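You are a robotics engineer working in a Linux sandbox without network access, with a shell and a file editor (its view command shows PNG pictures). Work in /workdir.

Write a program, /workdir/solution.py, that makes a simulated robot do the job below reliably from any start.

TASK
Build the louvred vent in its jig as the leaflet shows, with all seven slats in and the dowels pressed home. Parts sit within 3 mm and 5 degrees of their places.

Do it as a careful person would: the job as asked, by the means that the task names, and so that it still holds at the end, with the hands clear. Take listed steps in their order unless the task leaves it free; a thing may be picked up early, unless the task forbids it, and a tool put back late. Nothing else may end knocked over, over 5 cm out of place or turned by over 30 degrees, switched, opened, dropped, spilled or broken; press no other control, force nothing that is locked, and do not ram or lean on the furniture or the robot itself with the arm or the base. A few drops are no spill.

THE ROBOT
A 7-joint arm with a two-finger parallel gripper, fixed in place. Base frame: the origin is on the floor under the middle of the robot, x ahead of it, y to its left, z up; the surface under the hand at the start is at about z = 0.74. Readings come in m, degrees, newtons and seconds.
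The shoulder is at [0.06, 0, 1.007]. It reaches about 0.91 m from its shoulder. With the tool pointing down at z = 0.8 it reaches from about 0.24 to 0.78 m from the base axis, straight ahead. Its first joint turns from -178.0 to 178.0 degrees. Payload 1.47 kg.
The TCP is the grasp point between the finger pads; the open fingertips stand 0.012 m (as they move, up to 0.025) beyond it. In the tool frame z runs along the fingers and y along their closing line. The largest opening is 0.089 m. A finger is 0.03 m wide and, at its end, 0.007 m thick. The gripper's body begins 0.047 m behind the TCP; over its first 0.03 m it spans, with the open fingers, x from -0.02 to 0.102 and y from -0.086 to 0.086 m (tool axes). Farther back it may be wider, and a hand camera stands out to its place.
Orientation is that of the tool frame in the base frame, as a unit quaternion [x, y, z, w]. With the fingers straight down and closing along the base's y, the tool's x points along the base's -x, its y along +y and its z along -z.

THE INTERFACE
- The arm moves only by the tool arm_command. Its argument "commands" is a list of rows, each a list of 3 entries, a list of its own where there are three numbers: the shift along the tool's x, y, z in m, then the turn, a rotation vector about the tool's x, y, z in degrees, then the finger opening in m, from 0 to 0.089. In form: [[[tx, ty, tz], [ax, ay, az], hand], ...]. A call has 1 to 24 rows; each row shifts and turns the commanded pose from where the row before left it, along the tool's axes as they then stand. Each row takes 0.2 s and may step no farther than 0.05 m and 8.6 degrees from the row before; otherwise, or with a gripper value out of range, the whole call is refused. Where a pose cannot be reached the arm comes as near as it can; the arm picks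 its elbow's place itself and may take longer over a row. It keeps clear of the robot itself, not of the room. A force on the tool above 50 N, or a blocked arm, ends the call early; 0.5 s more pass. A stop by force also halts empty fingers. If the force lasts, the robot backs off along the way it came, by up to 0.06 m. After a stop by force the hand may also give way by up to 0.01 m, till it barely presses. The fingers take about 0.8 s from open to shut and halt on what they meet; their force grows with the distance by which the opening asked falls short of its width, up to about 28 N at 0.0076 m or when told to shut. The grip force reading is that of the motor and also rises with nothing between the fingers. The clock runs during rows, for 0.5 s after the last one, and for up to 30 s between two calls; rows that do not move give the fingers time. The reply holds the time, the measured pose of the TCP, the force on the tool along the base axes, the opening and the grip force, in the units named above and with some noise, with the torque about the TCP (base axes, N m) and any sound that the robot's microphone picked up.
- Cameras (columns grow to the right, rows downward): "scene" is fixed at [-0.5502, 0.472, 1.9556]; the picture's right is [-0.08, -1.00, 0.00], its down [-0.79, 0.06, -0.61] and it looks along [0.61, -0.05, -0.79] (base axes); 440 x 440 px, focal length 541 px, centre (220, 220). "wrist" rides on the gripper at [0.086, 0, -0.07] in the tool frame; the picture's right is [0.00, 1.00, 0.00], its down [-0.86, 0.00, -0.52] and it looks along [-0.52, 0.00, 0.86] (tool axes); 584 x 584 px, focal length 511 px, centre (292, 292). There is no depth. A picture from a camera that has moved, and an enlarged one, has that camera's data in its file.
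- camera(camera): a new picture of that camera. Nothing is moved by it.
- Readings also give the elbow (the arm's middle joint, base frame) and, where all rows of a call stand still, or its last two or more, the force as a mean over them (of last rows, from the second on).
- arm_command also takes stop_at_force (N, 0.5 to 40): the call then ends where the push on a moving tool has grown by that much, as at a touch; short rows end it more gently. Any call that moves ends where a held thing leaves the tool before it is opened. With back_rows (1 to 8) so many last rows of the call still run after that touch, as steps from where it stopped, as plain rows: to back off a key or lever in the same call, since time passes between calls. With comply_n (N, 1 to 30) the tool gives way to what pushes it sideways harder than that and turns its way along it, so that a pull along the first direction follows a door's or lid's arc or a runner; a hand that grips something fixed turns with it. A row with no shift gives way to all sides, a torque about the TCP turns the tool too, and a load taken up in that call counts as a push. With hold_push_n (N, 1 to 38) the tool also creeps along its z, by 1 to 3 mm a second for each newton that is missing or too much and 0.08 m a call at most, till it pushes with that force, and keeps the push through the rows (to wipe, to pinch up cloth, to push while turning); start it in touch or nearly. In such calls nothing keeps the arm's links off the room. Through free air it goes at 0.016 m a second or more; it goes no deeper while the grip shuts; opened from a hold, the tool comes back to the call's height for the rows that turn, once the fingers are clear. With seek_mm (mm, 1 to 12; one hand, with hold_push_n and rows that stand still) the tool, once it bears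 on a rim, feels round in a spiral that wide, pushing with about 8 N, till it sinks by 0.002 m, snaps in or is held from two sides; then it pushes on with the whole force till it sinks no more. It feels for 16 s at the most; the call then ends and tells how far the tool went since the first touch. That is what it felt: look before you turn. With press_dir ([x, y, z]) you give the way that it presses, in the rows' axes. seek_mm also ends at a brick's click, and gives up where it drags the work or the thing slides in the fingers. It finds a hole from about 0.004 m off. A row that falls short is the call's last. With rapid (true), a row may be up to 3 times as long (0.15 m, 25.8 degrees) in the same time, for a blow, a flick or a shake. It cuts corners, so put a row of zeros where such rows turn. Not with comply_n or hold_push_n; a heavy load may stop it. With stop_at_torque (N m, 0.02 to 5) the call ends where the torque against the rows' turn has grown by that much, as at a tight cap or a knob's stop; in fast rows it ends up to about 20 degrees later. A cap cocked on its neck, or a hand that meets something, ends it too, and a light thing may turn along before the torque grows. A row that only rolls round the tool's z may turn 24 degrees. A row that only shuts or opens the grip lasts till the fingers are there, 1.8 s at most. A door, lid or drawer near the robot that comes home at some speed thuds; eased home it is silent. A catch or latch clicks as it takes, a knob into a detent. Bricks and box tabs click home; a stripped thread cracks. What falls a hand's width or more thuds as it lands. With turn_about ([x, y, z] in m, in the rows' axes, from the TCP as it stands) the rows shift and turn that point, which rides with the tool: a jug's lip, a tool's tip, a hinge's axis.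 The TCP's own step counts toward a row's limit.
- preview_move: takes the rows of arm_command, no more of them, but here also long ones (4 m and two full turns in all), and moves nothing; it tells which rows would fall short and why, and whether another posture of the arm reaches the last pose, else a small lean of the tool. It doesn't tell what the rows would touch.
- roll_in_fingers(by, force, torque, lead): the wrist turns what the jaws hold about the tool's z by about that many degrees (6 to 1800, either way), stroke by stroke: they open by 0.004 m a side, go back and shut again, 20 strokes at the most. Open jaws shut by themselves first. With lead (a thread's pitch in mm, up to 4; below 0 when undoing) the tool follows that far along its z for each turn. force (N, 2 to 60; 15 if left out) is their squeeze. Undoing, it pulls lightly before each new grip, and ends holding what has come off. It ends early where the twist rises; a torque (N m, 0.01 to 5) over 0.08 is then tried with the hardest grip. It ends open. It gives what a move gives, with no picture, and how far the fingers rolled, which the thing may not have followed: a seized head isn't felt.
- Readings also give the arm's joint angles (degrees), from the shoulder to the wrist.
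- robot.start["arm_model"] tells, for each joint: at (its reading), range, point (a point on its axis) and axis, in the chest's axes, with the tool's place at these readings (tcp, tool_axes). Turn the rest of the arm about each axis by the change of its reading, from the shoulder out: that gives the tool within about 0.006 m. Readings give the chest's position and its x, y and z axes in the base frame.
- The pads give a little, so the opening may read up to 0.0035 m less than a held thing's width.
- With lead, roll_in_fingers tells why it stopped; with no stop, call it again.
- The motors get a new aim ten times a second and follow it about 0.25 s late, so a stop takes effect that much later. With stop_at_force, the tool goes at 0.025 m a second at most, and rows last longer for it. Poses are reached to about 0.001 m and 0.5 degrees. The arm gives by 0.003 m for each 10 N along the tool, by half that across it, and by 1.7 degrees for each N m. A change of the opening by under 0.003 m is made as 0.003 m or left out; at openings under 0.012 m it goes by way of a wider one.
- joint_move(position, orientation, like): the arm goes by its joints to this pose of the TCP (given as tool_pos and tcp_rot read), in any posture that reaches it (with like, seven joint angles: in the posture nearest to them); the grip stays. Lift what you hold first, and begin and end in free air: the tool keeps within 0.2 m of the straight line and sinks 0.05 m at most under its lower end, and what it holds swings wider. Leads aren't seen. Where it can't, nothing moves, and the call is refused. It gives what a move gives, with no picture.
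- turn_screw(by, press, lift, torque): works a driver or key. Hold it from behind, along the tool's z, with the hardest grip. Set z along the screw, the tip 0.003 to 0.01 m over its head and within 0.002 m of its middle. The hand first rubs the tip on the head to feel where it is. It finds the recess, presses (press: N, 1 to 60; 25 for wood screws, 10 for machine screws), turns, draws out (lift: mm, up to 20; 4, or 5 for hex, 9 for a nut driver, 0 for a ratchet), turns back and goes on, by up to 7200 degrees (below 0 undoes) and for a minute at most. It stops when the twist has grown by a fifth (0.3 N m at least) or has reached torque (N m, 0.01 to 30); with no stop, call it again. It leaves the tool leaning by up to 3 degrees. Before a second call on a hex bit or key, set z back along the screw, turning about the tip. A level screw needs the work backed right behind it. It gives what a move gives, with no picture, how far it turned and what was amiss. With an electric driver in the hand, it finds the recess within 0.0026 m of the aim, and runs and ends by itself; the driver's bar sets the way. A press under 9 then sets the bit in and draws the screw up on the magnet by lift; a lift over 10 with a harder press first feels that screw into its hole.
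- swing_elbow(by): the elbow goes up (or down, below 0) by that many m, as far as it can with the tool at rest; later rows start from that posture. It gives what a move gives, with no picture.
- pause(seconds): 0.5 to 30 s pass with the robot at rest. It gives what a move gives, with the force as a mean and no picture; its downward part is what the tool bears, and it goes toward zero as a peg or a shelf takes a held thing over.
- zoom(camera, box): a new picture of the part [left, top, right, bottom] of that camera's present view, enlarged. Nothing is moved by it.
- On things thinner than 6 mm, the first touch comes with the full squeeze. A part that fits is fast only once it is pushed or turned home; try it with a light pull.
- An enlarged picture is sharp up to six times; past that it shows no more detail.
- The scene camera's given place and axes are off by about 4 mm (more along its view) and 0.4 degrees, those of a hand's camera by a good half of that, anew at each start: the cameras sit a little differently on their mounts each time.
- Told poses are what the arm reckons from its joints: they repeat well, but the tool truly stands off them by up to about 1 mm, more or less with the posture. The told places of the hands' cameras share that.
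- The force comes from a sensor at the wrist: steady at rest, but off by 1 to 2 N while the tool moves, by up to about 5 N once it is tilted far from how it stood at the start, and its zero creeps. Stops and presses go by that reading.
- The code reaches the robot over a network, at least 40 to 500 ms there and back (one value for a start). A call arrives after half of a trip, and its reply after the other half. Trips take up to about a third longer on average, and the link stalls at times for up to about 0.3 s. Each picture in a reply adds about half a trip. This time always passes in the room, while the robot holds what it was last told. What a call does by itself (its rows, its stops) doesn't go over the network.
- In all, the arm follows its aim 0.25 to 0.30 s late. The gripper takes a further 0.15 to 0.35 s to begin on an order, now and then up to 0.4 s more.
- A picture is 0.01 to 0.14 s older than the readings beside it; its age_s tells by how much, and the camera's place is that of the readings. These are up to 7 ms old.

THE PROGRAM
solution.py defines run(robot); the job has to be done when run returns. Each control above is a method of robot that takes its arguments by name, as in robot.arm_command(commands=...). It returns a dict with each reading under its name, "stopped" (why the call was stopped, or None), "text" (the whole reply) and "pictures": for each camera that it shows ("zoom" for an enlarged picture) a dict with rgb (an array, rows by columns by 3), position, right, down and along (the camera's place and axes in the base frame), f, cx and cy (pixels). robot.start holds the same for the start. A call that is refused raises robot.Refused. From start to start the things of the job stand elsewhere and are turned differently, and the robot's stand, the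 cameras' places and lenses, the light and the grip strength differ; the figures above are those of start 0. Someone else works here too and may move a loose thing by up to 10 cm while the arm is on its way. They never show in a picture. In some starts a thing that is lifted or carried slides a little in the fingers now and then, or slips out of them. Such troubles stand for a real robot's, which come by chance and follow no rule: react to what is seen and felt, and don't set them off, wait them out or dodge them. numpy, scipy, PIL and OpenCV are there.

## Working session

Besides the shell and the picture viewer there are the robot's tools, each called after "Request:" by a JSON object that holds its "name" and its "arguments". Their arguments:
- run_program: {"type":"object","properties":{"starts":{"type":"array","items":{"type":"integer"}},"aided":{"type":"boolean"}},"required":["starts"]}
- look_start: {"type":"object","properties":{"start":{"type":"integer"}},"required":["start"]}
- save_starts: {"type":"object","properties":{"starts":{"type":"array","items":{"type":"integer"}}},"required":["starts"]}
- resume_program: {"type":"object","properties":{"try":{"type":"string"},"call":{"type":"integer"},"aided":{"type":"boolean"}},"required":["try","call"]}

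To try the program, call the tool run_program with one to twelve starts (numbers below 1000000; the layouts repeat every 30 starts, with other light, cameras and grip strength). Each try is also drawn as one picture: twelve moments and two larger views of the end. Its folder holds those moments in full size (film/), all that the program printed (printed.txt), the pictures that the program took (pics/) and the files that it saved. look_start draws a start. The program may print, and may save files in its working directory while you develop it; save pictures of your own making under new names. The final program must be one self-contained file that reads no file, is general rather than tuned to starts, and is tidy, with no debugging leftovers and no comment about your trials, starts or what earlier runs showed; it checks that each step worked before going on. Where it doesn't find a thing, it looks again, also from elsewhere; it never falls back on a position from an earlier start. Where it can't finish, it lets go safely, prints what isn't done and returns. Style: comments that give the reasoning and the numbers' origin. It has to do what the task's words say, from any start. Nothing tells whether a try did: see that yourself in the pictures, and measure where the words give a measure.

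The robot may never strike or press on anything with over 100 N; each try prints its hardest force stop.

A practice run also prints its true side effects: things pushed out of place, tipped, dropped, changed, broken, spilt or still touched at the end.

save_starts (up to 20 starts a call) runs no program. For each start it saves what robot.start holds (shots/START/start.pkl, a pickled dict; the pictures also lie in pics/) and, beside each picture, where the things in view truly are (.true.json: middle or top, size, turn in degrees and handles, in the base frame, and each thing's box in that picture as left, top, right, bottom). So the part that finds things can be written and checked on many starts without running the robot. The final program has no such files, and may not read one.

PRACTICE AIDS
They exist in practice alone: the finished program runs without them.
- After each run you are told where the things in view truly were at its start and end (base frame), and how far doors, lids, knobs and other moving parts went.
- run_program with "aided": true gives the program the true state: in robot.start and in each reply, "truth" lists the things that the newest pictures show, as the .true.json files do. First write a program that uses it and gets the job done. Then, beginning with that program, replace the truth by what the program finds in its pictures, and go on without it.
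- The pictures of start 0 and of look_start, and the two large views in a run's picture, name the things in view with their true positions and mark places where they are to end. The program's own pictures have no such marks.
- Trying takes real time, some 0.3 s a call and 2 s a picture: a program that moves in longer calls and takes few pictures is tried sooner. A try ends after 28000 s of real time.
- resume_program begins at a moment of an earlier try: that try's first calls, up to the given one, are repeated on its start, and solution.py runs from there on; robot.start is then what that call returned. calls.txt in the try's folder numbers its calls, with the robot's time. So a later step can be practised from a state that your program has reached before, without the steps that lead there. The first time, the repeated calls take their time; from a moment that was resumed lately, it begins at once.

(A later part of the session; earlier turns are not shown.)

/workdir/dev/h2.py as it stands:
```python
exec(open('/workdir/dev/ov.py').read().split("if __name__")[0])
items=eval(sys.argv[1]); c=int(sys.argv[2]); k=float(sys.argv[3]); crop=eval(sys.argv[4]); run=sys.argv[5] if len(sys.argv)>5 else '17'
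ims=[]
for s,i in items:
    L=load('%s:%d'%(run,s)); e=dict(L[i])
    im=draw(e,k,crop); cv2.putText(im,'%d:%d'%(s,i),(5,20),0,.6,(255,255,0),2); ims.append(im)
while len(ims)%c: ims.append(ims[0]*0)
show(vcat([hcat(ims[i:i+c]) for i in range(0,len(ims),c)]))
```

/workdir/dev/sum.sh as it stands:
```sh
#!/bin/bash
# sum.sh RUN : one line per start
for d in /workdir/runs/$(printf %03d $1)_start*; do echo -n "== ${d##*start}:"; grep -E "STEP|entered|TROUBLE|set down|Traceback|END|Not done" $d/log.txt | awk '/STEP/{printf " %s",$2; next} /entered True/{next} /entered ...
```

Request:
{"name": "run_program", "arguments": {"starts": [0,2,3,4,5,6,9,11,13,14,15,19]}}

```text
start 0: the program ran to its end; ended at 1301 s after 572 calls; force stops 0; side effects: none; picture: runs/023_start0/film.png
truly, at the start (base frame, m): jamb middle [0.227, 0.441, 0.763], turned -137.0 degrees; end rail middle [0.417, 0.106, 0.763], turned 55.0 degrees; cover strip middle [0.097, 0.594, 0.747], turned -137.0 degrees; jamb middle [0.265, 0.621, 0.763], turned 56.0 degrees; end rail middle [0.543, -0.032, 0.763], turned 167.0 degrees; cover strip middle [0.114, 0.751, 0.747], turned 45.0 degrees; slat middle [0.626, 0.286, 0.773], turned -45.0 degrees; slat middle [0.605, 0.263, 0.773], turned -45.0 degrees; slat middle [0.581, 0.244, 0.773], turned -45.0 degrees; slat middle [0.56, 0.221, 0.773], turned -45.0 degrees; slat middle [0.54, 0.197, 0.773], turned -45.0 degrees; slat middle [0.515, 0.178, 0.773], turned -45.0 degrees; slat middle [0.494, 0.155, 0.773], turned -45.0 degrees; dowel middle [0.357, 0.192, 0.745], turned 132.0 degrees; dowel middle [0.696, 0.191, 0.745], turned -138.0 degrees; dowel middle [0.744, 0.023, 0.745], turned 51.0 degrees
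truly, at the end (base frame, m): jamb middle [0.289, 0.419, 0.775], turned -135.0 degrees; end rail middle [0.254, 0.268, 0.775], turned 45.0 degrees; cover strip middle [0.097, 0.594, 0.747], turned -137.0 degrees; jamb middle [0.405, 0.303, 0.775], turned -135.0 degrees; cover strip middle [0.114, 0.751, 0.747], turned 45.0 degrees; slat middle [0.391, 0.404, 0.777], turned 135.0 degrees; slat middle [0.369, 0.382, 0.777], turned 135.0 degrees; slat middle [0.347, 0.361, 0.777], turned 135.0 degrees; slat middle [0.325, 0.339, 0.777], turned 135.0 degrees; slat middle [0.303, 0.316, 0.777], turned 135.0 degrees; slat middle [0.281, 0.295, 0.777], turned 135.0 degrees
TROUBLE the fingers did not close on the dowel call 389 w 0.02 [515.8 ; TROUBLE the far right dowel is not seen in its place call 454 w 0.0888; TROUBLE no dowel is to be found call 494 w 0.0888 [  17.5  642.5 1086.; TROUBLE no dowel is to be found call 532 w 0.0888 [  17.4  642.  1086.; Not done 14; END call 572 t 1300.6 real 1545

start 2: the program ran to its end; ended at 373 s after 214 calls; force stops 0; side effects: none; picture: runs/023_start2/film.png
truly, at the start (base frame, m): jamb middle [0.411, 0.221, 0.763], turned 172.0 degrees; end rail middle [0.283, -0.209, 0.763], turned -172.0 degrees; cover strip middle [0.41, 0.365, 0.747], turned 9.0 degrees; jamb middle [0.486, 0.516, 0.763], turned -175.0 degrees; end rail middle [0.339, -0.163, 0.763], turned 7.0 degrees; cover strip middle [0.44, 0.447, 0.747], turned 2.0 degrees; slat middle [0.585, -0.178, 0.773], turned -87.0 degrees; slat middle [0.554, -0.181, 0.773], turned -87.0 degrees; slat middle [0.523, -0.179, 0.773], turned -87.0 degrees; slat middle [0.492, -0.182, 0.773], turned -87.0 degrees; slat middle [0.461,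 -0.186, 0.773], turned -87.0 degrees; slat middle [0.43, -0.183, 0.773], turned -87.0 degrees; slat middle [0.399, -0.187, 0.773], turned -87.0 degrees; dowel middle [0.372, -0.345, 0.745], turned -161.0 degrees; slat block middle [0.492, -0.182, 0.752], turned -87.0 degrees; leaflet middle [0.804, 0.11, 0.873], turned -87.0 degrees
truly, at the end (base frame, m): jamb middle [0.418, 0.266, 0.752], turned 171.0 degrees; end rail middle [0.283, -0.209, 0.763], turned -172.0 degrees; cover strip middle [0.41, 0.365, 0.747], turned 9.0 degrees; jamb middle [0.486, 0.516, 0.763], turned -175.0 degrees; end rail middle [0.339, -0.163, 0.763], turned 7.0 degrees; cover strip middle [0.44, 0.447, 0.747], turned 2.0 degrees; slat middle [0.585, -0.178, 0.773], turned -87.0 degrees; slat middle [0.554, -0.181, 0.773], turned -87.0 degrees; slat middle [0.523, -0.179, 0.773], turned -87.0 degrees; slat middle [0.492, -0.182, 0.773], turned -87.0 degrees; slat middle [0.461, -0.186, 0.773], turned -87.0 degrees; slat middle [0.43, -0.183, 0.773], turned -87.0 degrees; slat middle [0.399, -0.187, 0.773], turned -87.0 degrees; dowel middle [0.372, -0.345, 0.745], turned -161.0 degrees
TROUBLE the part slipped out of the fingers call 42 w 0.0 [418.5 208.4; TROUBLE no left jamb is to be found call 87 w 0.0883 [ 420.   489.3 10; TROUBLE no left jamb is to be found call 130 w 0.0883 [ 419.6  489.  1; TROUBLE no left jamb is to be found call 172 w 0.0883 [ 420.1  489.  1; Not done 0; END call 214 t 372.3 real 480

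start 3: the program ran to its end; ended at 481 s after 223 calls; force stops 0; side effects: none; picture: runs/023_start3/film.png
truly, at the start (base frame, m): jamb middle [0.239, 0.486, 0.763], turned 38.0 degrees; end rail middle [0.405, 0.096, 0.763], turned -4.0 degrees; cover strip middle [0.176, 0.629, 0.747], turned 43.0 degrees; jamb middle [0.203, 0.553, 0.763], turned -131.0 degrees; end rail middle [0.54, 0.001, 0.763], turned 29.0 degrees; cover strip middle [0.029, 0.729, 0.747], turned 178.0 degrees; slat middle [0.632, 0.269, 0.773], turned -51.0 degrees; slat middle [0.609, 0.248, 0.773], turned -51.0 degrees; slat middle [0.583, 0.231, 0.773], turned -51.0 degrees; slat middle [0.56, 0.21, 0.773], turned -51.0 degrees; slat middle [0.537, 0.189, 0.773], turned -51.0 degrees; slat middle [0.511, 0.172, 0.773], turned -51.0 degrees; slat middle [0.488, 0.151, 0.773], turned -51.0 degrees; dowel middle [0.608, 0.368, 0.745], turned 74.0 degrees; dowel middle [0.421, 0.248, 0.745], turned 157.0 degrees; dowel middle [0.669, 0.335, 0.745], turned 175.0 degrees
truly, at the end (base frame, m): jamb middle [0.288, 0.418, 0.775], turned -135.0 degrees; end rail middle [0.405, 0.096, 0.763], turned -4.0 degrees; cover strip middle [0.174, 0.631, 0.747], turned 42.0 degrees; jamb middle [0.178, 0.572, 0.752], turned -139.0 degrees; end rail middle [0.54, 0.001, 0.763], turned 29.0 degrees; cover strip middle [0.029, 0.729, 0.747], turned 178.0 degrees; slat middle [0.632, 0.269, 0.773], turned -51.0 degrees; slat middle [0.609, 0.248, 0.773], turned -51.0 degrees; slat middle [0.583, 0.231, 0.773], turned -51.0 degrees; slat middle [0.56, 0.21, 0.773], turned -51.0 degrees; slat middle [0.537, 0.189, 0.773], turned -51.0 degrees; slat middle [0.511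, 0.172, 0.773], turned -51.0 degrees; slat middle [0.488, 0.151, 0.773], turned -51.0 degrees; dowel middle [0.421, 0.248, 0.745], turned 157.0 degrees
TROUBLE the part slipped out of the fingers call 61 w 0.0 [211.1 548. ; TROUBLE no right jamb is to be found call 103 w 0.0887 [  13.2  639.5 ; TROUBLE no right jamb is to be found call 142 w 0.0887 [  13.   638.9 ; TROUBLE no right jamb is to be found call 182 w 0.0887 [  13.7  638.9 ; Not done 1; END call 223 t 479.9 real 563

start 4: the program ran to its end; ended at 1172 s after 519 calls; force stops 0; side effects: none; picture: runs/023_start4/film.png
truly, at the start (base frame, m): jamb middle [0.217, 0.429, 0.763], turned -138.0 degrees; end rail middle [0.413, 0.074, 0.763], turned 44.0 degrees; cover strip middle [0.099, 0.558, 0.747], turned 46.0 degrees; jamb middle [0.214, 0.517, 0.763], turned -128.0 degrees; end rail middle [0.503, 0.043, 0.763], turned 43.0 degrees; cover strip middle [0.189, 0.741, 0.747], turned 47.0 degrees; slat middle [0.608, 0.277, 0.773], turned -37.0 degrees; slat middle [0.591, 0.251, 0.773], turned -37.0 degrees; slat middle [0.569, 0.229, 0.773], turned -37.0 degrees; slat middle [0.552, 0.203, 0.773], turned -37.0 degrees; slat middle [0.535, 0.177, 0.773], turned -37.0 degrees; slat middle [0.513, 0.155, 0.773], turned -37.0 degrees; slat middle [0.496, 0.129, 0.773], turned -37.0 degrees; dowel middle [0.698, 0.405, 0.745], turned -32.0 degrees; dowel middle [0.395, 0.155, 0.745], turned 80.0 degrees; dowel middle [0.361, 0.069, 0.745], turned -109.0 degrees
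truly, at the end (base frame, m): jamb middle [0.288, 0.419, 0.775], turned -135.0 degrees; end rail middle [0.254, 0.268, 0.775], turned 45.0 degrees; cover strip middle [0.286, 0.422, 0.805], turned 45.0 degrees; jamb middle [0.405, 0.303, 0.775], turned -135.0 degrees; end rail middle [0.44, 0.453, 0.775], turned 45.0 degrees; cover strip middle [0.408, 0.3, 0.805], turned -135.0 degrees; slat middle [0.412, 0.427, 0.777], turned 135.0 degrees; slat middle [0.39, 0.405, 0.777], turned 135.0 degrees; slat middle [0.368, 0.383, 0.777], turned 135.0 degrees; slat middle [0.346, 0.361, 0.777], turned 135.0 degrees; slat middle [0.324, 0.339, 0.777], turned 135.0 degrees; slat middle [0.302, 0.317, 0.777], turned 135.0 degrees; slat middle [0.28, 0.295, 0.777], turned 135.0 degrees; dowel middle [0.333, 0.226, 0.797], turned -120.0 degrees; dowel middle [0.482, 0.374, 0.797], turned 161.0 degrees; dowel middle [0.36, 0.496, 0.797], turned 46.0 degrees
TROUBLE the near right dowel is not seen in its place call 362 w 0.088; END call 519 t 1171.1 real 1529

start 5: the program ran to its end; ended at 1132 s after 570 calls; force stops 0; side effects: none; picture: runs/023_start5/film.png
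truly, at the start (base frame, m): jamb middle [0.112, 0.541, 0.763], turned -131.0 degrees; end rail middle [0.38, 0.104, 0.763], turned -142.0 degrees; cover strip middle [0.03, 0.631, 0.747], turned 45.0 degrees; jamb middle [0.069, 0.59, 0.763], turned -137.0 degrees; end rail middle [0.421, 0.166, 0.763], turned 52.0 degrees; cover strip middle [-0.012, 0.705, 0.747], turned 55.0 degrees; slat middle [0.607, 0.358, 0.773], turned -65.0 degrees; slat middle [0.579, 0.343, 0.773], turned -65.0 degrees; slat middle [0.55, 0.333, 0.773], turned -65.0 degrees; slat middle [0.523, 0.318, 0.773], turned -65.0 degrees; slat middle [0.496, 0.303, 0.773], turned -65.0 degrees; slat middle [0.466, 0.293, 0.773], turned -65.0 degrees; slat middle [0.439, 0.278, 0.773], turned -65.0 degrees; dowel middle [0.529, 0.036, 0.745], turned 99.0 degrees; dowel middle [0.62, 0.122, 0.745], turned -63.0 degrees; dowel middle [0.352, 0.25, 0.745], turned -19.0 degrees
truly, at the end (base frame, m): jamb middle [0.218, 0.49, 0.775], turned -135.0 degrees; end rail middle [0.183, 0.339, 0.775], turned -135.0 degrees; cover strip middle [0.215, 0.493, 0.805], turned 45.0 degrees; jamb middle [0.334, 0.373, 0.775], turned -135.0 degrees; end rail middle [0.369, 0.524, 0.775], turned 45.0 degrees; cover strip middle [0.337, 0.371, 0.805], turned -135.0 degrees; slat middle [0.342, 0.497, 0.777], turned 135.0 degrees; slat middle [0.32, 0.475, 0.777], turned 135.0 degrees; slat middle [0.298, 0.453, 0.777], turned 135.0 degrees; slat middle [0.276, 0.432, 0.777], turned 135.0 degrees; slat middle [0.254, 0.409, 0.777], turned 135.0 degrees; slat middle [0.232, 0.388, 0.777], turned 135.0 degrees; slat middle [0.211, 0.365, 0.777], turned 135.0 degrees; dowel middle [0.262, 0.297, 0.797],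 turned 50.0 degrees; dowel middle [0.411, 0.445, 0.797], turned 42.0 degrees; dowel middle [0.289, 0.567, 0.797], turned 20.0 degrees
TROUBLE the cover strip is not where it was call 491 w 0.0888 [  0.8 7; TROUBLE the part slipped out of the fingers call 524 w 0.0 [   4.4  69; END call 570 t 1131.9 real 1418

start 6: the program ran to its end; ended at 1018 s after 466 calls; force stops 0; side effects: none; picture: runs/023_start6/film.png
truly, at the start (base frame, m): jamb middle [0.18, 0.504, 0.763], turned 43.0 degrees; end rail middle [0.322, 0.127, 0.763], turned 43.0 degrees; cover strip middle [0.081, 0.626, 0.747], turned 46.0 degrees; jamb middle [0.173, 0.616, 0.763], turned -144.0 degrees; end rail middle [0.594, -0.031, 0.763], turned 129.0 degrees; cover strip middle [0.006, 0.665, 0.747], turned -133.0 degrees; slat middle [0.601, 0.332, 0.773], turned -52.0 degrees; slat middle [0.578, 0.311, 0.773], turned -52.0 degrees; slat middle [0.551, 0.295, 0.773], turned -52.0 degrees; slat middle [0.528, 0.274, 0.773], turned -52.0 degrees; slat middle [0.504, 0.253, 0.773], turned -52.0 degrees; slat middle [0.478, 0.237, 0.773], turned -52.0 degrees; slat middle [0.454, 0.217, 0.773], turned -52.0 degrees; dowel middle [0.522, 0.129, 0.745], turned -5.0 degrees; dowel middle [0.718, 0.211, 0.745], turned -132.0 degrees; dowel middle [0.364, 0.219, 0.745], turned 100.0 degrees
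truly, at the end (base frame, m): jamb middle [0.253, 0.454, 0.775], turned -135.0 degrees; end rail middle [0.219, 0.304, 0.775], turned 45.0 degrees; cover strip middle [0.251, 0.457, 0.805], turned 45.0 degrees; jamb middle [0.37, 0.338, 0.775], turned -135.0 degrees; end rail middle [0.404, 0.488, 0.775], turned -135.0 degrees; cover strip middle [0.373, 0.336, 0.805], turned -135.0 degrees; slat middle [0.377, 0.462, 0.777], turned 135.0 degrees; slat middle [0.355, 0.44, 0.777], turned 135.0 degrees; slat middle [0.334, 0.418, 0.777], turned 135.0 degrees; slat middle [0.312, 0.396, 0.777], turned 135.0 degrees; slat middle [0.29, 0.374, 0.777], turned 135.0 degrees; slat middle [0.267, 0.352, 0.777], turned 135.0 degrees; slat middle [0.246, 0.33, 0.777], turned 135.0 degrees; dowel middle [0.325, 0.531, 0.797], turned 33.0 degrees; dowel middle [0.298, 0.261, 0.797], turned -142.0 degrees; dowel middle [0.176, 0.383, 0.797], turned 41.0 degrees
END call 466 t 1017.8 real 1308

start 9: the program ran to its end; ended at 336 s after 205 calls; force stops 0; side effects: none; picture: runs/023_start9/film.png
truly, at the start (base frame, m): jamb middle [0.182, 0.61, 0.763], turned -137.0 degrees; end rail middle [0.559, 0.09, 0.763], turned 132.0 degrees; cover strip middle [0.041, 0.738, 0.747], turned 48.0 degrees; jamb middle [0.079, 0.678, 0.763], turned -141.0 degrees; end rail middle [0.33, 0.271, 0.763], turned 24.0 degrees; cover strip middle [-0.021, 0.77, 0.747], turned 43.0 degrees; slat middle [0.54, 0.424, 0.773], turned -54.0 degrees; slat middle [0.517, 0.404, 0.773], turned -54.0 degrees; slat middle [0.489, 0.389, 0.773], turned -54.0 degrees; slat middle [0.466, 0.369, 0.773], turned -54.0 degrees; slat middle [0.442, 0.349, 0.773], turned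 -54.0 degrees; slat middle [0.415, 0.334, 0.773], turned -54.0 degrees; slat middle [0.391, 0.314, 0.773], turned -54.0 degrees; dowel middle [0.235, 0.276, 0.745], turned -98.0 degrees; dowel middle [0.674, 0.445, 0.745], turned 135.0 degrees; dowel middle [0.585, 0.569, 0.745], turned -126.0 degrees
truly, at the end (base frame, m): jamb middle [0.218, 0.56, 0.775], turned -135.0 degrees; cover strip middle [0.041, 0.738, 0.747], turned 48.0 degrees; jamb middle [0.333, 0.444, 0.775], turned -135.0 degrees; end rail middle [0.33, 0.271, 0.763], turned 24.0 degrees; cover strip middle [-0.021, 0.77, 0.747], turned 43.0 degrees; slat middle [0.54, 0.424, 0.773], turned -54.0 degrees; slat middle [0.489, 0.389, 0.773], turned -54.0 degrees; slat middle [0.466, 0.369, 0.773], turned -54.0 degrees; slat middle [0.442, 0.349, 0.773], turned -54.0 degrees; slat middle [0.415, 0.334, 0.773], turned -54.0 degrees; slat middle [0.391, 0.314, 0.773], turned -54.0 degrees; dowel middle [0.235, 0.276, 0.745], turned -98.0 degrees; dowel middle [0.674, 0.445, 0.745], turned 135.0 degrees; dowel middle [0.585, 0.569, 0.745], turned -126.0 degrees
TROUBLE the right jamb is not where it was call 51 w 0.0889 [ 77.9 677; TROUBLE the part slipped out of the fingers call 82 w 0.0 [332.4 443. ; TROUBLE no right jamb is to be found call 125 w 0.0889 [ -43.7  723.1 ; TROUBLE no right jamb is to be found call 165 w 0.0889 [ -43.   722.7 ; Not done 1; END call 205 t 335.4 real 466

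start 11: the program ran to its end; ended at 495 s after 244 calls; force stops 0; side effects: none; picture: runs/023_start11/film.png
truly, at the start (base frame, m): jamb middle [0.481, 0.433, 0.763], turned 12.0 degrees; end rail middle [0.314, 0.176, 0.763], turned 173.0 degrees; cover strip middle [0.536, 0.619, 0.747], turned -1.0 degrees; jamb middle [0.491, 0.519, 0.763], turned -176.0 degrees; end rail middle [0.386, -0.098, 0.763], turned 178.0 degrees; cover strip middle [0.472, 0.689, 0.747], turned 179.0 degrees; slat middle [0.644, 0.021, 0.773], turned -101.0 degrees; slat middle [0.613, 0.025, 0.773], turned -101.0 degrees; slat middle [0.583, 0.035, 0.773], turned -101.0 degrees; slat middle [0.552, 0.039, 0.773], turned -101.0 degrees; slat middle [0.522, 0.043, 0.773], turned -101.0 degrees; slat middle [0.492, 0.053, 0.773], turned -101.0 degrees; slat middle [0.461, 0.057, 0.773], turned -101.0 degrees; dowel middle [0.656, -0.092, 0.745], turned 20.0 degrees; dowel middle [0.661, -0.171, 0.745], turned 13.0 degrees; dowel middle [0.739, -0.011, 0.745], turned -24.0 degrees
truly, at the end (base frame, m): jamb middle [0.501, 0.342, 0.775], turned -180.0 degrees; end rail middle [0.369, 0.26, 0.775], turned 180.0 degrees; cover strip middle [0.536, 0.619, 0.747], turned -1.0 degrees; jamb middle [0.501, 0.178, 0.775], turned -180.0 degrees; cover strip middle [0.472, 0.689, 0.747], turned 179.0 degrees; slat middle [0.583, 0.035, 0.773], turned -101.0 degrees; slat middle [0.552, 0.039, 0.773], turned -101.0 degrees; slat middle [0.522, 0.043, 0.773], turned -101.0 degrees; slat middle [0.492, 0.053, 0.773], turned -101.0 degrees; slat middle [0.461, 0.058, 0.773], turned -101.0 degrees; dowel middle [0.661, -0.171, 0.745], turned 13.0 degrees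; dowel middle [0.739, -0.011, 0.745], turned -24.0 degrees
TROUBLE the slat is not seen in the fingers call 109 w 0.0068 [330.6 2; TROUBLE the slat is not seen in the fingers call 145 w 0.0068 [330.3 2; TROUBLE the slat is not seen in the fingers call 181 w 0.0068 [330.9 2; TROUBLE the slat is not seen in the fingers call 218 w 0.0068 [330.2 2; Not done 4; END call 244 t 494.6 real 647

start 13: the program ran to its end; ended at 1006 s after 485 calls; force stops 0; side effects: none; picture: runs/023_start13/film.png
truly, at the start (base frame, m): jamb middle [0.209, 0.52, 0.763], turned -138.0 degrees; end rail middle [0.409, 0.129, 0.763], turned 54.0 degrees; cover strip middle [0.117, 0.661, 0.747], turned 46.0 degrees; jamb middle [0.15, 0.613, 0.763], turned -132.0 degrees; end rail middle [0.381, 0.254, 0.763], turned 136.0 degrees; cover strip middle [0.145, 0.812, 0.747], turned 38.0 degrees; slat middle [0.628, 0.367, 0.773], turned -43.0 degrees; slat middle [0.608, 0.343, 0.773], turned -43.0 degrees; slat middle [0.584, 0.323, 0.773], turned -43.0 degrees; slat middle [0.565, 0.299, 0.773], turned -43.0 degrees; slat middle [0.545, 0.275, 0.773], turned -43.0 degrees; slat middle [0.521, 0.255, 0.773], turned -43.0 degrees; slat middle [0.502, 0.23, 0.773], turned -43.0 degrees; dowel middle [0.722, 0.258, 0.745], turned 143.0 degrees; dowel middle [0.548, 0.079, 0.745], turned -128.0 degrees; dowel middle [0.478, 0.179, 0.745], turned 115.0 degrees
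truly, at the end (base frame, m): jamb middle [0.288, 0.489, 0.775], turned -135.0 degrees; end rail middle [0.254, 0.339, 0.775], turned 45.0 degrees; cover strip middle [0.286, 0.492, 0.805], turned 45.0 degrees; jamb middle [0.405, 0.374, 0.775], turned -135.0 degrees; end rail middle [0.439, 0.524, 0.775], turned -135.0 degrees; cover strip middle [0.408, 0.371, 0.805], turned 45.0 degrees; slat middle [0.412, 0.497, 0.777], turned 135.0 degrees; slat middle [0.39, 0.475, 0.777], turned 135.0 degrees; slat middle [0.369, 0.453, 0.777], turned 135.0 degrees; slat middle [0.347, 0.431, 0.777], turned 135.0 degrees; slat middle [0.325, 0.409, 0.777], turned 135.0 degrees; slat middle [0.303, 0.387, 0.777], turned 135.0 degrees; slat middle [0.281, 0.365, 0.777], turned 135.0 degrees; dowel middle [0.481, 0.446, 0.797], turned -138.0 degrees; dowel middle [0.36, 0.566, 0.797], turned -137.0 degrees; dowel middle [0.211, 0.418, 0.797], turned 39.0 degrees
END call 485 t 1005.4 real 1310

start 14: the program ran to its end; ended at 904 s after 487 calls; force stops 0; side effects: none; picture: runs/023_start14/film.png
truly, at the start (base frame, m): jamb middle [0.193, 0.584, 0.763], turned -154.0 degrees; end rail middle [0.28, 0.256, 0.763], turned 131.0 degrees; cover strip middle [0.048, 0.664, 0.747], turned -132.0 degrees; jamb middle [0.171, 0.702, 0.763], turned -135.0 degrees; end rail middle [0.459, 0.504, 0.763], turned 48.0 degrees; cover strip middle [-0.011, 0.761, 0.747], turned -135.0 degrees; slat middle [0.563, 0.346, 0.773], turned -46.0 degrees; slat middle [0.542, 0.323, 0.773], turned -46.0 degrees; slat middle [0.517, 0.304, 0.773], turned -46.0 degrees; slat middle [0.497, 0.281, 0.773], turned -46.0 degrees; slat middle [0.476, 0.258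, 0.773], turned -46.0 degrees; slat middle [0.451, 0.239, 0.773], turned -46.0 degrees; slat middle [0.43, 0.216, 0.773], turned -46.0 degrees; dowel middle [0.447, 0.393, 0.745], turned 146.0 degrees; dowel middle [0.388, 0.176, 0.745], turned -147.0 degrees; dowel block middle [0.573, 0.17, 0.75], turned -45.0 degrees
truly, at the end (base frame, m): jamb middle [0.217, 0.489, 0.775], turned -135.0 degrees; end rail middle [0.183, 0.338, 0.775], turned -135.0 degrees; cover strip middle [0.215, 0.492, 0.805], turned -135.0 degrees; jamb middle [0.334, 0.373, 0.775], turned -135.0 degrees; end rail middle [0.368, 0.523, 0.775], turned 45.0 degrees; cover strip middle [0.337, 0.37, 0.805], turned 45.0 degrees; slat middle [0.342, 0.496, 0.777], turned 135.0 degrees; slat middle [0.32, 0.475, 0.777], turned 135.0 degrees; slat middle [0.298, 0.453, 0.777], turned 135.0 degrees; slat middle [0.275, 0.431, 0.777], turned 135.0 degrees; slat middle [0.254, 0.409, 0.777], turned 135.0 degrees; slat middle [0.231, 0.387, 0.777], turned 135.0 degrees; slat middle [0.21, 0.365, 0.777], turned 135.0 degrees; dowel middle [0.411, 0.445, 0.797], turned -130.0 degrees; dowel middle [0.289, 0.566, 0.797], turned -137.0 degrees; dowel middle [0.262, 0.296, 0.797], turned 52.0 degrees
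TROUBLE the fingers did not close on the cover strip call 426 w 0.0437; END call 487 t 903.9 real 1223

start 15: the program ran to its end; ended at 570 s after 275 calls; force stops 0; side effects: none; picture: runs/023_start15/film.png
truly, at the start (base frame, m): jamb middle [0.479, 0.43, 0.763], turned 8.0 degrees; end rail middle [0.403, -0.203, 0.763], turned -179.0 degrees; cover strip middle [0.5, 0.585, 0.747], turned 1.0 degrees; jamb middle [0.476, 0.529, 0.763], turned 177.0 degrees; end rail middle [0.392, 0.019, 0.763], turned 18.0 degrees; cover strip middle [0.558, 0.695, 0.747], turned 174.0 degrees; slat middle [0.647, 0.067, 0.773], turned -81.0 degrees; slat middle [0.617, 0.06, 0.773], turned -81.0 degrees; slat middle [0.586, 0.059, 0.773], turned -81.0 degrees; slat middle [0.556, 0.052, 0.773], turned -81.0 degrees; slat middle [0.525, 0.045, 0.773], turned -81.0 degrees; slat middle [0.494, 0.044, 0.773], turned -81.0 degrees; slat middle [0.464, 0.037, 0.773], turned -81.0 degrees; dowel middle [0.332, 0.128, 0.745], turned -136.0 degrees; dowel middle [0.737, 0.003, 0.745], turned 136.0 degrees; dowel middle [0.741, -0.101, 0.745], turned 107.0 degrees
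truly, at the end (base frame, m): jamb middle [0.501, 0.342, 0.775], turned 180.0 degrees; cover strip middle [0.5, 0.585, 0.747], turned 1.0 degrees; jamb middle [0.501, 0.178, 0.775], turned 180.0 degrees; end rail middle [0.37, 0.26, 0.775], turned 0.0 degrees; cover strip middle [0.558, 0.695, 0.747], turned 174.0 degrees; slat middle [0.494, 0.044, 0.773], turned -81.0 degrees; slat middle [0.464, 0.037, 0.773], turned -80.0 degrees; dowel middle [0.332, 0.128, 0.745], turned -136.0 degrees
TROUBLE the right jamb is not where it was call 50 w 0.0888 [477.6 528; TROUBLE the slat is not seen in the fingers call 140 w 0.0067 [330.2 2; TROUBLE the slat is not seen in the fingers call 177 w 0.0067 [330.3 2; TROUBLE the slat is not seen in the fingers call 213 w 0.0067 [329.7 2; TROUBLE the slat is not seen in the fingers call 249 w 0.0067 [330.2 2; Not done 4; END call 275 t 569.4 real 685

start 19: the program ran to its end; ended at 1084 s after 524 calls; force stops 0; side effects: none; picture: runs/023_start19/film.png
truly, at the start (base frame, m): jamb middle [0.187, 0.573, 0.763], turned -124.0 degrees; end rail middle [0.453, 0.109, 0.763], turned -141.0 degrees; cover strip middle [0.059, 0.673, 0.747], turned 44.0 degrees; jamb middle [0.125, 0.657, 0.763], turned 44.0 degrees; end rail middle [0.4, 0.236, 0.763], turned 43.0 degrees; cover strip middle [0.062, 0.799, 0.747], turned 38.0 degrees; slat middle [0.595, 0.393, 0.773], turned -41.0 degrees; slat middle [0.576, 0.369, 0.773], turned -41.0 degrees; slat middle [0.553, 0.348, 0.773], turned -41.0 degrees; slat middle [0.534, 0.324, 0.773], turned -41.0 degrees; slat middle [0.515, 0.299, 0.773], turned -41.0 degrees; slat middle [0.491, 0.278, 0.773], turned -41.0 degrees; slat middle [0.472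, 0.254, 0.773], turned -41.0 degrees; dowel middle [0.327, 0.241, 0.745], turned 97.0 degrees; dowel middle [0.673, 0.518, 0.745], turned 19.0 degrees; dowel middle [0.498, 0.454, 0.745], turned -32.0 degrees
truly, at the end (base frame, m): jamb middle [0.253, 0.524, 0.775], turned -135.0 degrees; end rail middle [0.219, 0.373, 0.775], turned -135.0 degrees; cover strip middle [0.251, 0.527, 0.805], turned 45.0 degrees; jamb middle [0.369, 0.408, 0.775], turned -135.0 degrees; end rail middle [0.404, 0.559, 0.775], turned 45.0 degrees; cover strip middle [0.372, 0.406, 0.805], turned 45.0 degrees; slat middle [0.377, 0.532, 0.777], turned 135.0 degrees; slat middle [0.355, 0.51, 0.777], turned 135.0 degrees; slat middle [0.333, 0.488, 0.777], turned 135.0 degrees; slat middle [0.311, 0.466, 0.777], turned 135.0 degrees; slat middle [0.289, 0.444, 0.777], turned 135.0 degrees; slat middle [0.267, 0.422, 0.777], turned 135.0 degrees; slat middle [0.245, 0.4, 0.777], turned 135.0 degrees; dowel middle [0.176, 0.453, 0.797], turned 39.0 degrees; dowel middle [0.325, 0.601, 0.797], turned -126.0 degrees; dowel middle [0.445, 0.48, 0.797], turned -139.0 degrees
END call 524 t 1084.1 real 1413
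```

```bash
cd /workdir; export OMP_NUM_THREADS=1; dev/sum.sh 23 | cut -c1-330; grep -B9 -m1 "not seen in the fingers" runs/023_start11/log.txt | cut -c1-120;  grep -B7 -m1 "not seen in the fingers" runs/023_start15/log.txt | cut -c1-120; grep -B8 -m1 "slipped out" runs/023_start9/log.txt | cut -c1-120
```

```text
== 0: 0 1 2 3 4 5 6 7 8 9 10 11 12 13d 14[fingers did not close on the dowel@389]d[far right dowel is not seen in its place@454][no dowel is to be found@494][no dowel is to be found@532][Not done 14] END 1300.6
== 11: 0 1 2 3 4[slat is not seen in the fingers@109]d[slat is not seen in the fingers@145]d[slat is not seen in the fingers@181]d[slat is not seen in the fingers@218]d[Not done 4] END 494.6
== 13: 0 1 2 3 4 5 6 7 8 9 10 11 12 13d 14d 15 16d END 1005.4
== 14: 0 1 2 3 4 5 6 7 8 9 10 11 12 13 14d 15[fingers did not close on the cover strip@426] 16 END 903.9
== 15: 0 1[right jamb is not where it was@50] 2 3 4[slat is not seen in the fingers@140]d[slat is not seen in the fingers@177]d[slat is not seen in the fingers@213]d[slat is not seen in the fingers@249]d[Not done 4] END 569.4
== 19: 0 1 2 3 4 5 6 7 8 9 10 11 12d 13d 14d 15 16d END 1084.1
== 2: 0[part slipped out of the fingers@42][no left jamb is to be found@87][no left jamb is to be found@130][no left jamb is to be found@172][Not done 0] END 372.3
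== 3: 0 1[part slipped out of the fingers@61][no right jamb is to be found@103][no right jamb is to be found@142][no right jamb is to be found@182][Not done 1] END 479.9
== 4: 0 1 2 3 4 5 6 7 8 9 10 11 12 13[near right dowel is not seen in its place@362] 14d 15 16 END 1171.1
== 5: 0 1 2 3 4 5 6 7 8 9 10 11 12d 13d 14d 15 16[cover strip is not where it was@491][part slipped out of the fingers@524] END 1131.9
== 6: 0 1 2 3 4 5 6 7 8 9 10 11 12 13 14d 15 16 END 1017.8
== 9: 0 1[right jamb is not where it was@51][part slipped out of the fingers@82][no right jamb is to be found@125][no right jamb is to be found@165][Not done 1] END 335.4
STEP 4 slat 0 call 100 t 207.4 real 318
    at [ 459.4   46.   874.7 -101. ] q [ 15  -5  -8 139  -1  46 108] off [ 0.41  0.1  -0.12]
    close pick pic 27 [-1.2  -0.15  0.    0.    0.   -0.01]
    call 104 t 215.8 F [-0.2, 0.2, 0.2] M [-0.04, -0.04, 0.0] w 0.0164 
  picked slat grip [-12.    -0.    36.68   0.   180.     0.  ] cost 0.0 w 0.0068
    at [330.8 272.5 854.6  89.9] q [ 39 -12  19 158 -79  34  38] off [-0.53 -0.27 -0.03]
    close see_hold pic 28 None
    close see_hold pic 28 None
    hold pic 28 False [-0.  0. -0.  0.]
TROUBLE the slat is not seen in the fingers call 109 w 0.0068 [330.6 272.  854.4  89.9]
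    close pick pic 36 [-1.4   0.44  0.    0.    0.    0.02]
    call 135 t 284.0 F [0.3, 0.3, -0.4] M [-0.04, 0.04, 0.02] w 0.0168 
  picked slat grip [-12.    -0.    36.68   0.   180.     0.  ] cost 0.0 w 0.0067
    at [330.4 271.7 854.4  89.9] q [ 26 -13  32 158 -78  31  37] off [ 0.06 -0.01 -0.34]
    close see_hold pic 37 None
    close see_hold pic 37 None
    hold pic 37 False [0. 0. 0. 0.]
TROUBLE the slat is not seen in the fingers call 140 w 0.0067 [330.2 271.8 854.6  89.9]
    at [ 500.3  156.1 1085.5   19.5] q [ 30 -25 -10 134  -7  40   6] off [-0.54  0.32 -0.14]
STOCK [('cover strip', -23, 768, 746, -137), ('cover strip', 40, 737, 746, 48), ('end rail', 329, 271, 762, 114), ('end 
    at [ 56.8 612.9 847.2  40. ] q [89 34  1 89 -1 56 51] off [-0.03  0.43  0.04]
    close pick pic 26 [-0.11  0.1   0.    0.    0.   -0.09]
    call 78 t 144.0 F [0.1, -0.3, 0.4] M [0.05, 0.03, 0.01] w 0.0339 
  picked right jamb grip [  0.     0.    19.94 180.     0.     0.  ] cost 0.0 w 0.0241
    call 82 t 153.9 F [0.1, 0.0, 0.3] M [-0.01, 0.01, 0.0] w 0.0 stopped in row 4: the held thing left the tool; the com
    TEXT 82  [0.1329, 0.1329, 1.263] | joints allow a turn about the tool's z of: [190.0, -230.0] | chest position: [0.0
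TROUBLE the part slipped out of the fingers call 82 w 0.0 [332.4 443.  821.8  44.8]
```

```bash
cd /workdir; export OMP_NUM_THREADS=1; python dev/h2.py '[(11,28),(15,45)]' 2 1 '(100,0,484,500)' 23; grep -m1 "hold pic.*False" runs/023_start15/log.txt; f() { grep -v "frame \[\|look_into\|STOCK" $1 | grep -v "^    at.* 10[0-9][0-9]\.[0-9] " | cut -c1-125; }; f runs/023_start0/log.txt | awk '/STEP 14/{p=1} /no dowel/{p=0} p'; echo; f runs/023_start4/log.txt | awk '/STEP 13/{p=1} /STEP 14/{p=0} p'; echo;  f runs/023_start14/log.txt | grep -B5 "did not close"
```

```text
    hold pic 37 False [0. 0. 0. 0.]
STEP 14 dowel (-1, 1) call 379 t 896.5 real 1106
    at [515.5 333.9 830.8 -12.3] q [ 36  27   1 104   0  49  49] off [0.09 0.29 0.1 ]
    close pick pic 66 [-0.46  0.15  0.    0.    0.    1.59]
    call 383 t 908.7 F [0.0, 1.1, 0.1] M [-0.15, -0.01, 0.0] w 0.02 
    call 384 t 910.9 F [0.0, 1.0, 0.5] M [-0.13, -0.03, 0.01] w 0.02 stopped in row 6: the force on the tool changed by as mu
TROUBLE the fingers did not close on the dowel call 389 w 0.02 [515.8 333.5 795.8 -10.9]
    call 393 t 924.5 F [-0.2, 1.2, 0.0] M [-0.17, -0.03, 0.0] w 0.02 
    at [485.7 248.5 830.4 -66.1] q [ 30  15   0 122   0  42  96] off [ 0.27 -0.17 -0.27]
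    close pick pic 76 [ 0.12  0.72  0.    0.    0.   -0.34]
    call 417 t 979.5 F [-0.1, 1.2, 0.2] M [-0.17, -0.01, 0.0] w 0.0422 
    call 418 t 982.1 F [0.0, 1.2, 0.5] M [-0.17, 0.0, 0.0] w 0.0422 stopped in row 8: the force on the tool changed by as muc
  picked dowel grip [ -0.   -11.    20.23 127.28 127.28   0.  ] cost 1.1 w 0.0318
    at [151.5 420.8 799.8  44.8] q [ 50  10  27 137  -8  34  39] off [-0.41  0.14  0.38]
    call 425 t 1000.1 F [0.1, 1.2, 0.7] M [-0.19, 0.02, 0.0] w 0.0318 stopped in row 19: the force on the tool changed by as 
  set down [158.7 428.9 745.2 -45.2]
    at [144.3 443.4 832.3 -45.2] q [ 97  44   0  87 -33 101 152] off [ 0.02 -0.5  -0.26]
    close pick pic 77 [-0.04  1.16  0.    0.    0.   -1.05]
    call 432 t 1017.7 F [0.9, 0.9, 0.2] M [-0.03, 0.09, -0.17] w 0.02 
    call 433 t 1020.2 F [0.7, 0.9, 0.8] M [-0.06, 0.08, -0.16] w 0.02 stopped in row 8: the force on the tool changed by as m
  picked dowel grip [-20.48   0.    22.06 155.88   0.    90.  ] cost 0.0 w 0.01
    at [496.8 358.3 849.8 -45.2] q [26 32  3 96 30 65 58] off [ 0.14  0.01 -0.21]
    fit see_frame pic 78 d [ 0.39 -0.16 -0.44  0.    0.   -0.  ] share 0.85 n 190
    call 443 t 1056.6 F [-2.6, 0.5, 4.6] M [-0.13, -0.01, 0.05] w 0.01 
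  entered True dowel [-0.15  6.04 10.76]
    at [481.7 373.5 857.6 -45.2] q [ 42  24   0 103   0  52  87] off [-0.6  -0.34  0.4 ]
    call 448 t 1068.2 F [0.0, 0.9, 0.1] M [-0.13, 0.0, 0.0] w 0.0 
  pressed, left -4.3
    at [389.9 316.9 972.9 -45.2] q [ 45  -2   2 119  -7  64  94] off [-0.22  0.15  0.49]
    fit see_seated pic 79 d [ 0.  0. -0. -0. -0. -0.] share 0.00 n 0
    at [302.7 404.5 972.9 134.8] q [ 49  -1   7 117   7  62 -82] off [-0.1  -0.19 -0.4 ]
    fit see_seated pic 80 d [ 0. -0. -0. -0. -0. -0.] share 0.08 n 2
TROUBLE the far right dowel is not seen in its place call 454 w 0.0888 [302.7 404.3 973.3 135. ]
    call 458 t 1087.2 F [-0.1, 1.3, 0.0] M [-0.18, -0.02, 0.01] w 0.0888 

STEP 13 dowel (-1, -1) call 331 t 730.6 real 909
    at [680.  321.3 832.3   2.2] q [  28   38    1   98 -109   24  127] off [0.46 0.05 0.54]
    close pick pic 62 [ 0.57 -0.58  0.    0.    0.   -0.56]
    call 337 t 748.9 F [0.7, -0.2, 0.1] M [-0.01, 0.09, 0.02] w 0.0195 
    call 338 t 751.6 F [0.5, 0.0, 0.9] M [-0.03, 0.11, -0.01] w 0.0195 stopped in row 9: the force on the tool changed by as 
  picked dowel grip [  18.14   -0.     23.13   -0.   -125.     -0.  ] cost 0.5 w 0.0099
    at [349.4 207.9 845.6 -44.8] q [  3   2  15 139  35  61  40] off [ 0.22 -0.6  -0.1 ]
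    fit see_frame pic 63 d [-0.61  0.31 -0.18  0.    0.   -0.02] share 0.85 n 186
    call 349 t 788.2 F [0.5, -0.5, 0.1] M [0.06, 0.02, -0.05] w 0.0099 stopped in row 10: it sank and bears again, or is held
    TEXT 349  [0.1549, 0.0188, 1.2889] | joints allow a turn about the tool's z of: [140.0, -210.0] | the tool went since the
  entered True dowel [ 1.01 -9.32 -5.01]
    at [333.4 223.8 856.6  45. ] q [ 40 -12  -1 150   0  42  -5] off [-0.11 -0.1   0.4 ]
    call 354 t 800.9 F [0.6, -0.5, 0.0] M [0.08, 0.1, -0.03] w 0.0 
  pressed, left -4.0
    at [390.1 315.5 971.9 -45. ] q [ 33  -3  14 119  -6  64  94] off [ 0.27  0.3  -0.06]
    fit see_seated pic 64 d [-0.    0.01  0.    0.   -0.   -0.  ] share 0.00 n 0
    at [302.6 402.8 971.9 135. ] q [ 39  -1  17 118   7  62 -82] off [-0.32 -0.19  0.28]
    fit see_seated pic 65 d [-0.  0. -0.  0. -0. -0.] share 0.00 n 0
TROUBLE the near right dowel is not seen in its place call 362 w 0.0883 [302.7 402.5 971.6 135. ]
    call 366 t 823.8 F [0.3, -0.6, -0.1] M [0.11, 0.04, -0.03] w 0.0883 
    at [688.4 388.9 832.3  57.7] q [  26   45    5   88   97   21 -118] off [-0.61  0.45  0.41]
    close pick pic 75 [-0.25  0.6   0.    0.    0.    0.66]
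    call 388 t 873.8 F [0.2, -0.5, -0.1] M [0.04, 0.02, 0.03] w 0.0195 
    call 389 t 876.7 F [0.3, -0.8, 0.9] M [0.05, 0.03, 0.05] w 0.0195 stopped in row 10: the force on the tool changed by as 
  picked dowel grip [-18.14   0.    23.13 159.66   0.    83.11] cost 0.5 w 0.0099
    at [348.8 208.7 845.7 -44.9] q [ 29   2 -10 139  36  62  39] off [-0.31 -0.18  0.16]
    fit see_frame pic 76 d [-0.35  0.13 -0.23  0.    0.   -0.01] share 0.79 n 173
    call 400 t 905.4 F [0.3, -0.3, 0.4] M [0.11, 0.09, -0.05] w 0.0096 stopped in row 10: it sank and bears again, or is held
    TEXT 400  [0.1348, 0.03, 1.2929] | joints allow a turn about the tool's z of: [140.0, -210.0] | the tool went since the f
  entered True dowel [-0.08  5.09 12.81]
    at [332.8 224.7 856.6 -45. ] q [ 38 -12   2 150   1  42  84] off [-0.19 -0.01 -0.6 ]
    call 406 t 916.2 F [0.1, -0.6, 0.6] M [0.05, 0.02, -0.03] w 0.0 stopped in row 7: the force on the tool changed by as muc
  pressed, left -0.8
    at [390.1 315.5 971.9 -45. ] q [ 38  -2   9 119  -6  64  94] off [0.02 0.22 0.32]
    fit see_seated pic 77 d [-0.02  0.05 -0.02 -0.   -0.   -0.  ] share 0.84 n 37
  checked, left 0.0

  checked, left -0.1
STEP 15 cover strip (1, 0) call 418 t 779.0 real 1073
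    at [ 62.6 679.8 834.9  48.3] q [ 92  42   1  83 -15  46  54] off [ 0.32 -0.17 -0.31]
    close pick pic 69 [-0.21  0.03  0.    0.    0.   -0.04]
    call 423 t 789.0 F [0.1, -0.3, 0.9] M [0.01, 0.04, 0.0] w 0.044 
TROUBLE the fingers did not close on the cover strip call 426 w 0.0437 [ 62.2 679.5 799.8  48.1]
```

View /workdir/pics/v.png

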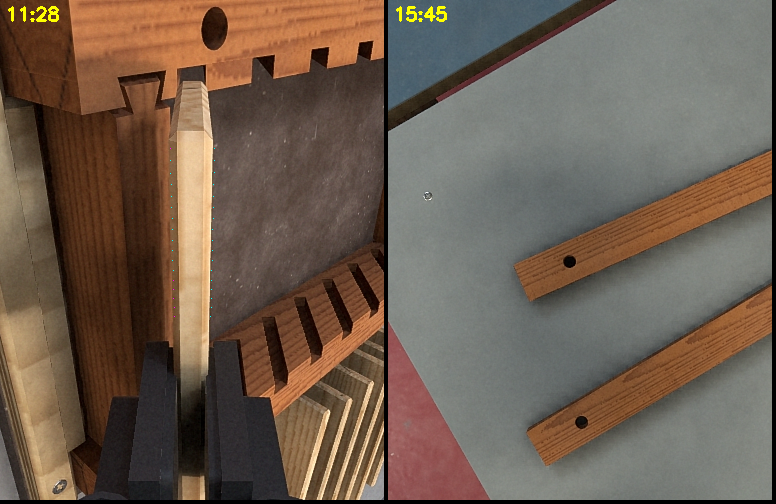

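```bash
cd /workdir; export OMP_NUM_THREADS=1; grep -h "entered True dowel" runs/023_start*/log.txt | sed 's/entered True dowel//' | tr '\n' ' '; grep -h "sank" runs/023_start4/log.txt | cut -c1-260; grep -h -o "the tool went since the first touch: [^|]*" runs/023_start{4,0}/log.txt; python dev/h2.py '[(0,78),(4,63),(4,76),(4,59)]' 4 1.5 '(190,130,400,420)' 23
```

```text
   [-1.69 -2.61  5.45]    [-0.22  1.35  7.28]    [ 0.15 -0.95  7.75]    [-0.15  6.04 10.76]    [-0.26 -0.33  7.13]    [-0.65 -1.03  4.91]    [0.38 0.31 6.81]    [-0.41  0.27  7.3 ]    [-0.11 -0.81  6.62]    [-0.04 -0.57  7.25]    [ 0.43 -0.34  7.21]    [ 0.47 -0.25  6.6 ]    [-0.11  0.57  7.43]    [-1.7  -1.61  6.2 ]    [-0.59 -0.53  6.22]    [-1.1   0.05  7.  ]    [-0.23 -1.52  8.12]    [0.53 0.64 6.72]    [ 1.01 -9.32 -5.01]    [-0.08  5.09 12.81]    [-0.22 -2.2   4.52]    [-1.75 -3.07 10.67]    [-0.55  0.72  6.16]    [ 0.05 -1.    6.36]    [0.37 1.73 6.42]    [ 0.09 -0.2   6.41]    [-1.   -2.97  5.53]    [-0.23 -1.4   6.31]    [-0.24 -0.01  7.22]     call 270 t 623.1 F [1.7, 0.3, 0.6] M [0.03, 0.1, -0.03] w 0.0099 stopped in row 10: it sank and bears again, or is held from two sides;
    TEXT 270  [0.102, 0.1061, 1.282] | joints allow a turn about the tool's z of: [210.0, -150.0] | the tool went since the first touch: [0.0006, -0.0019, -0.0106] | chest position: [0.0002, -0.0001, 1.007] | chest axes: [[1.0, 0.0, 0.0], [0.0, 1.0, 0.0], [0.0
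    call 307 t 692.3 F [1.2, 0.1, 0.6] M [-0.01, 0.13, -0.07] w 0.0099 stopped in row 10: it sank and bears again, or is held from two sides;
    TEXT 307  [0.1021, 0.2421, 1.1751] | joints allow a turn about the tool's z of: [270.0, -130.0] | the tool went since the first touch: [-0.0002, 0.0005, -0.0056] | chest position: [0.0002, -0.0001, 1.007] | chest axes: [[1.0, 0.0, 0.0], [0.0, 1.0, 0.0], [0
    call 349 t 788.2 F [0.5, -0.5, 0.1] M [0.06, 0.02, -0.05] w 0.0099 stopped in row 10: it sank and bears again, or is held from two sides;
    TEXT 349  [0.1549, 0.0188, 1.2889] | joints allow a turn about the tool's z of: [140.0, -210.0] | the tool went since the first touch: [0.0086, -0.0057, -0.0228] | chest position: [0.0002, -0.0001, 1.007] | chest axes: [[1.0, 0.0, 0.0], [0.0, 1.0, 0.0], [0
    call 400 t 905.4 F [0.3, -0.3, 0.4] M [0.11, 0.09, -0.05] w 0.0096 stopped in row 10: it sank and bears again, or is held from two sides;
    TEXT 400  [0.1348, 0.03, 1.2929] | joints allow a turn about the tool's z of: [140.0, -210.0] | the tool went since the first touch: [-0.0032, 0.003, -0.0064] | chest position: [0.0002, -0.0001, 1.007] | chest axes: [[1.0, 0.0, 0.0], [0.0, 1.0, 0.0], [0.0,
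the tool went since the first touch: [0.0006, -0.0019, -0.0106] 
the tool went since the first touch: [-0.0002, 0.0005, -0.0056] 
the tool went since the first touch: [0.0086, -0.0057, -0.0228] 
the tool went since the first touch: [-0.0032, 0.003, -0.0064] 
the tool went since the first touch: [0.0013, -0.0015, -0.0072] 
the tool went since the first touch: [-0.0004, 0.0009, -0.0088] 
the tool went since the first touch: [0.0006, 0.0, -0.0057] 
```

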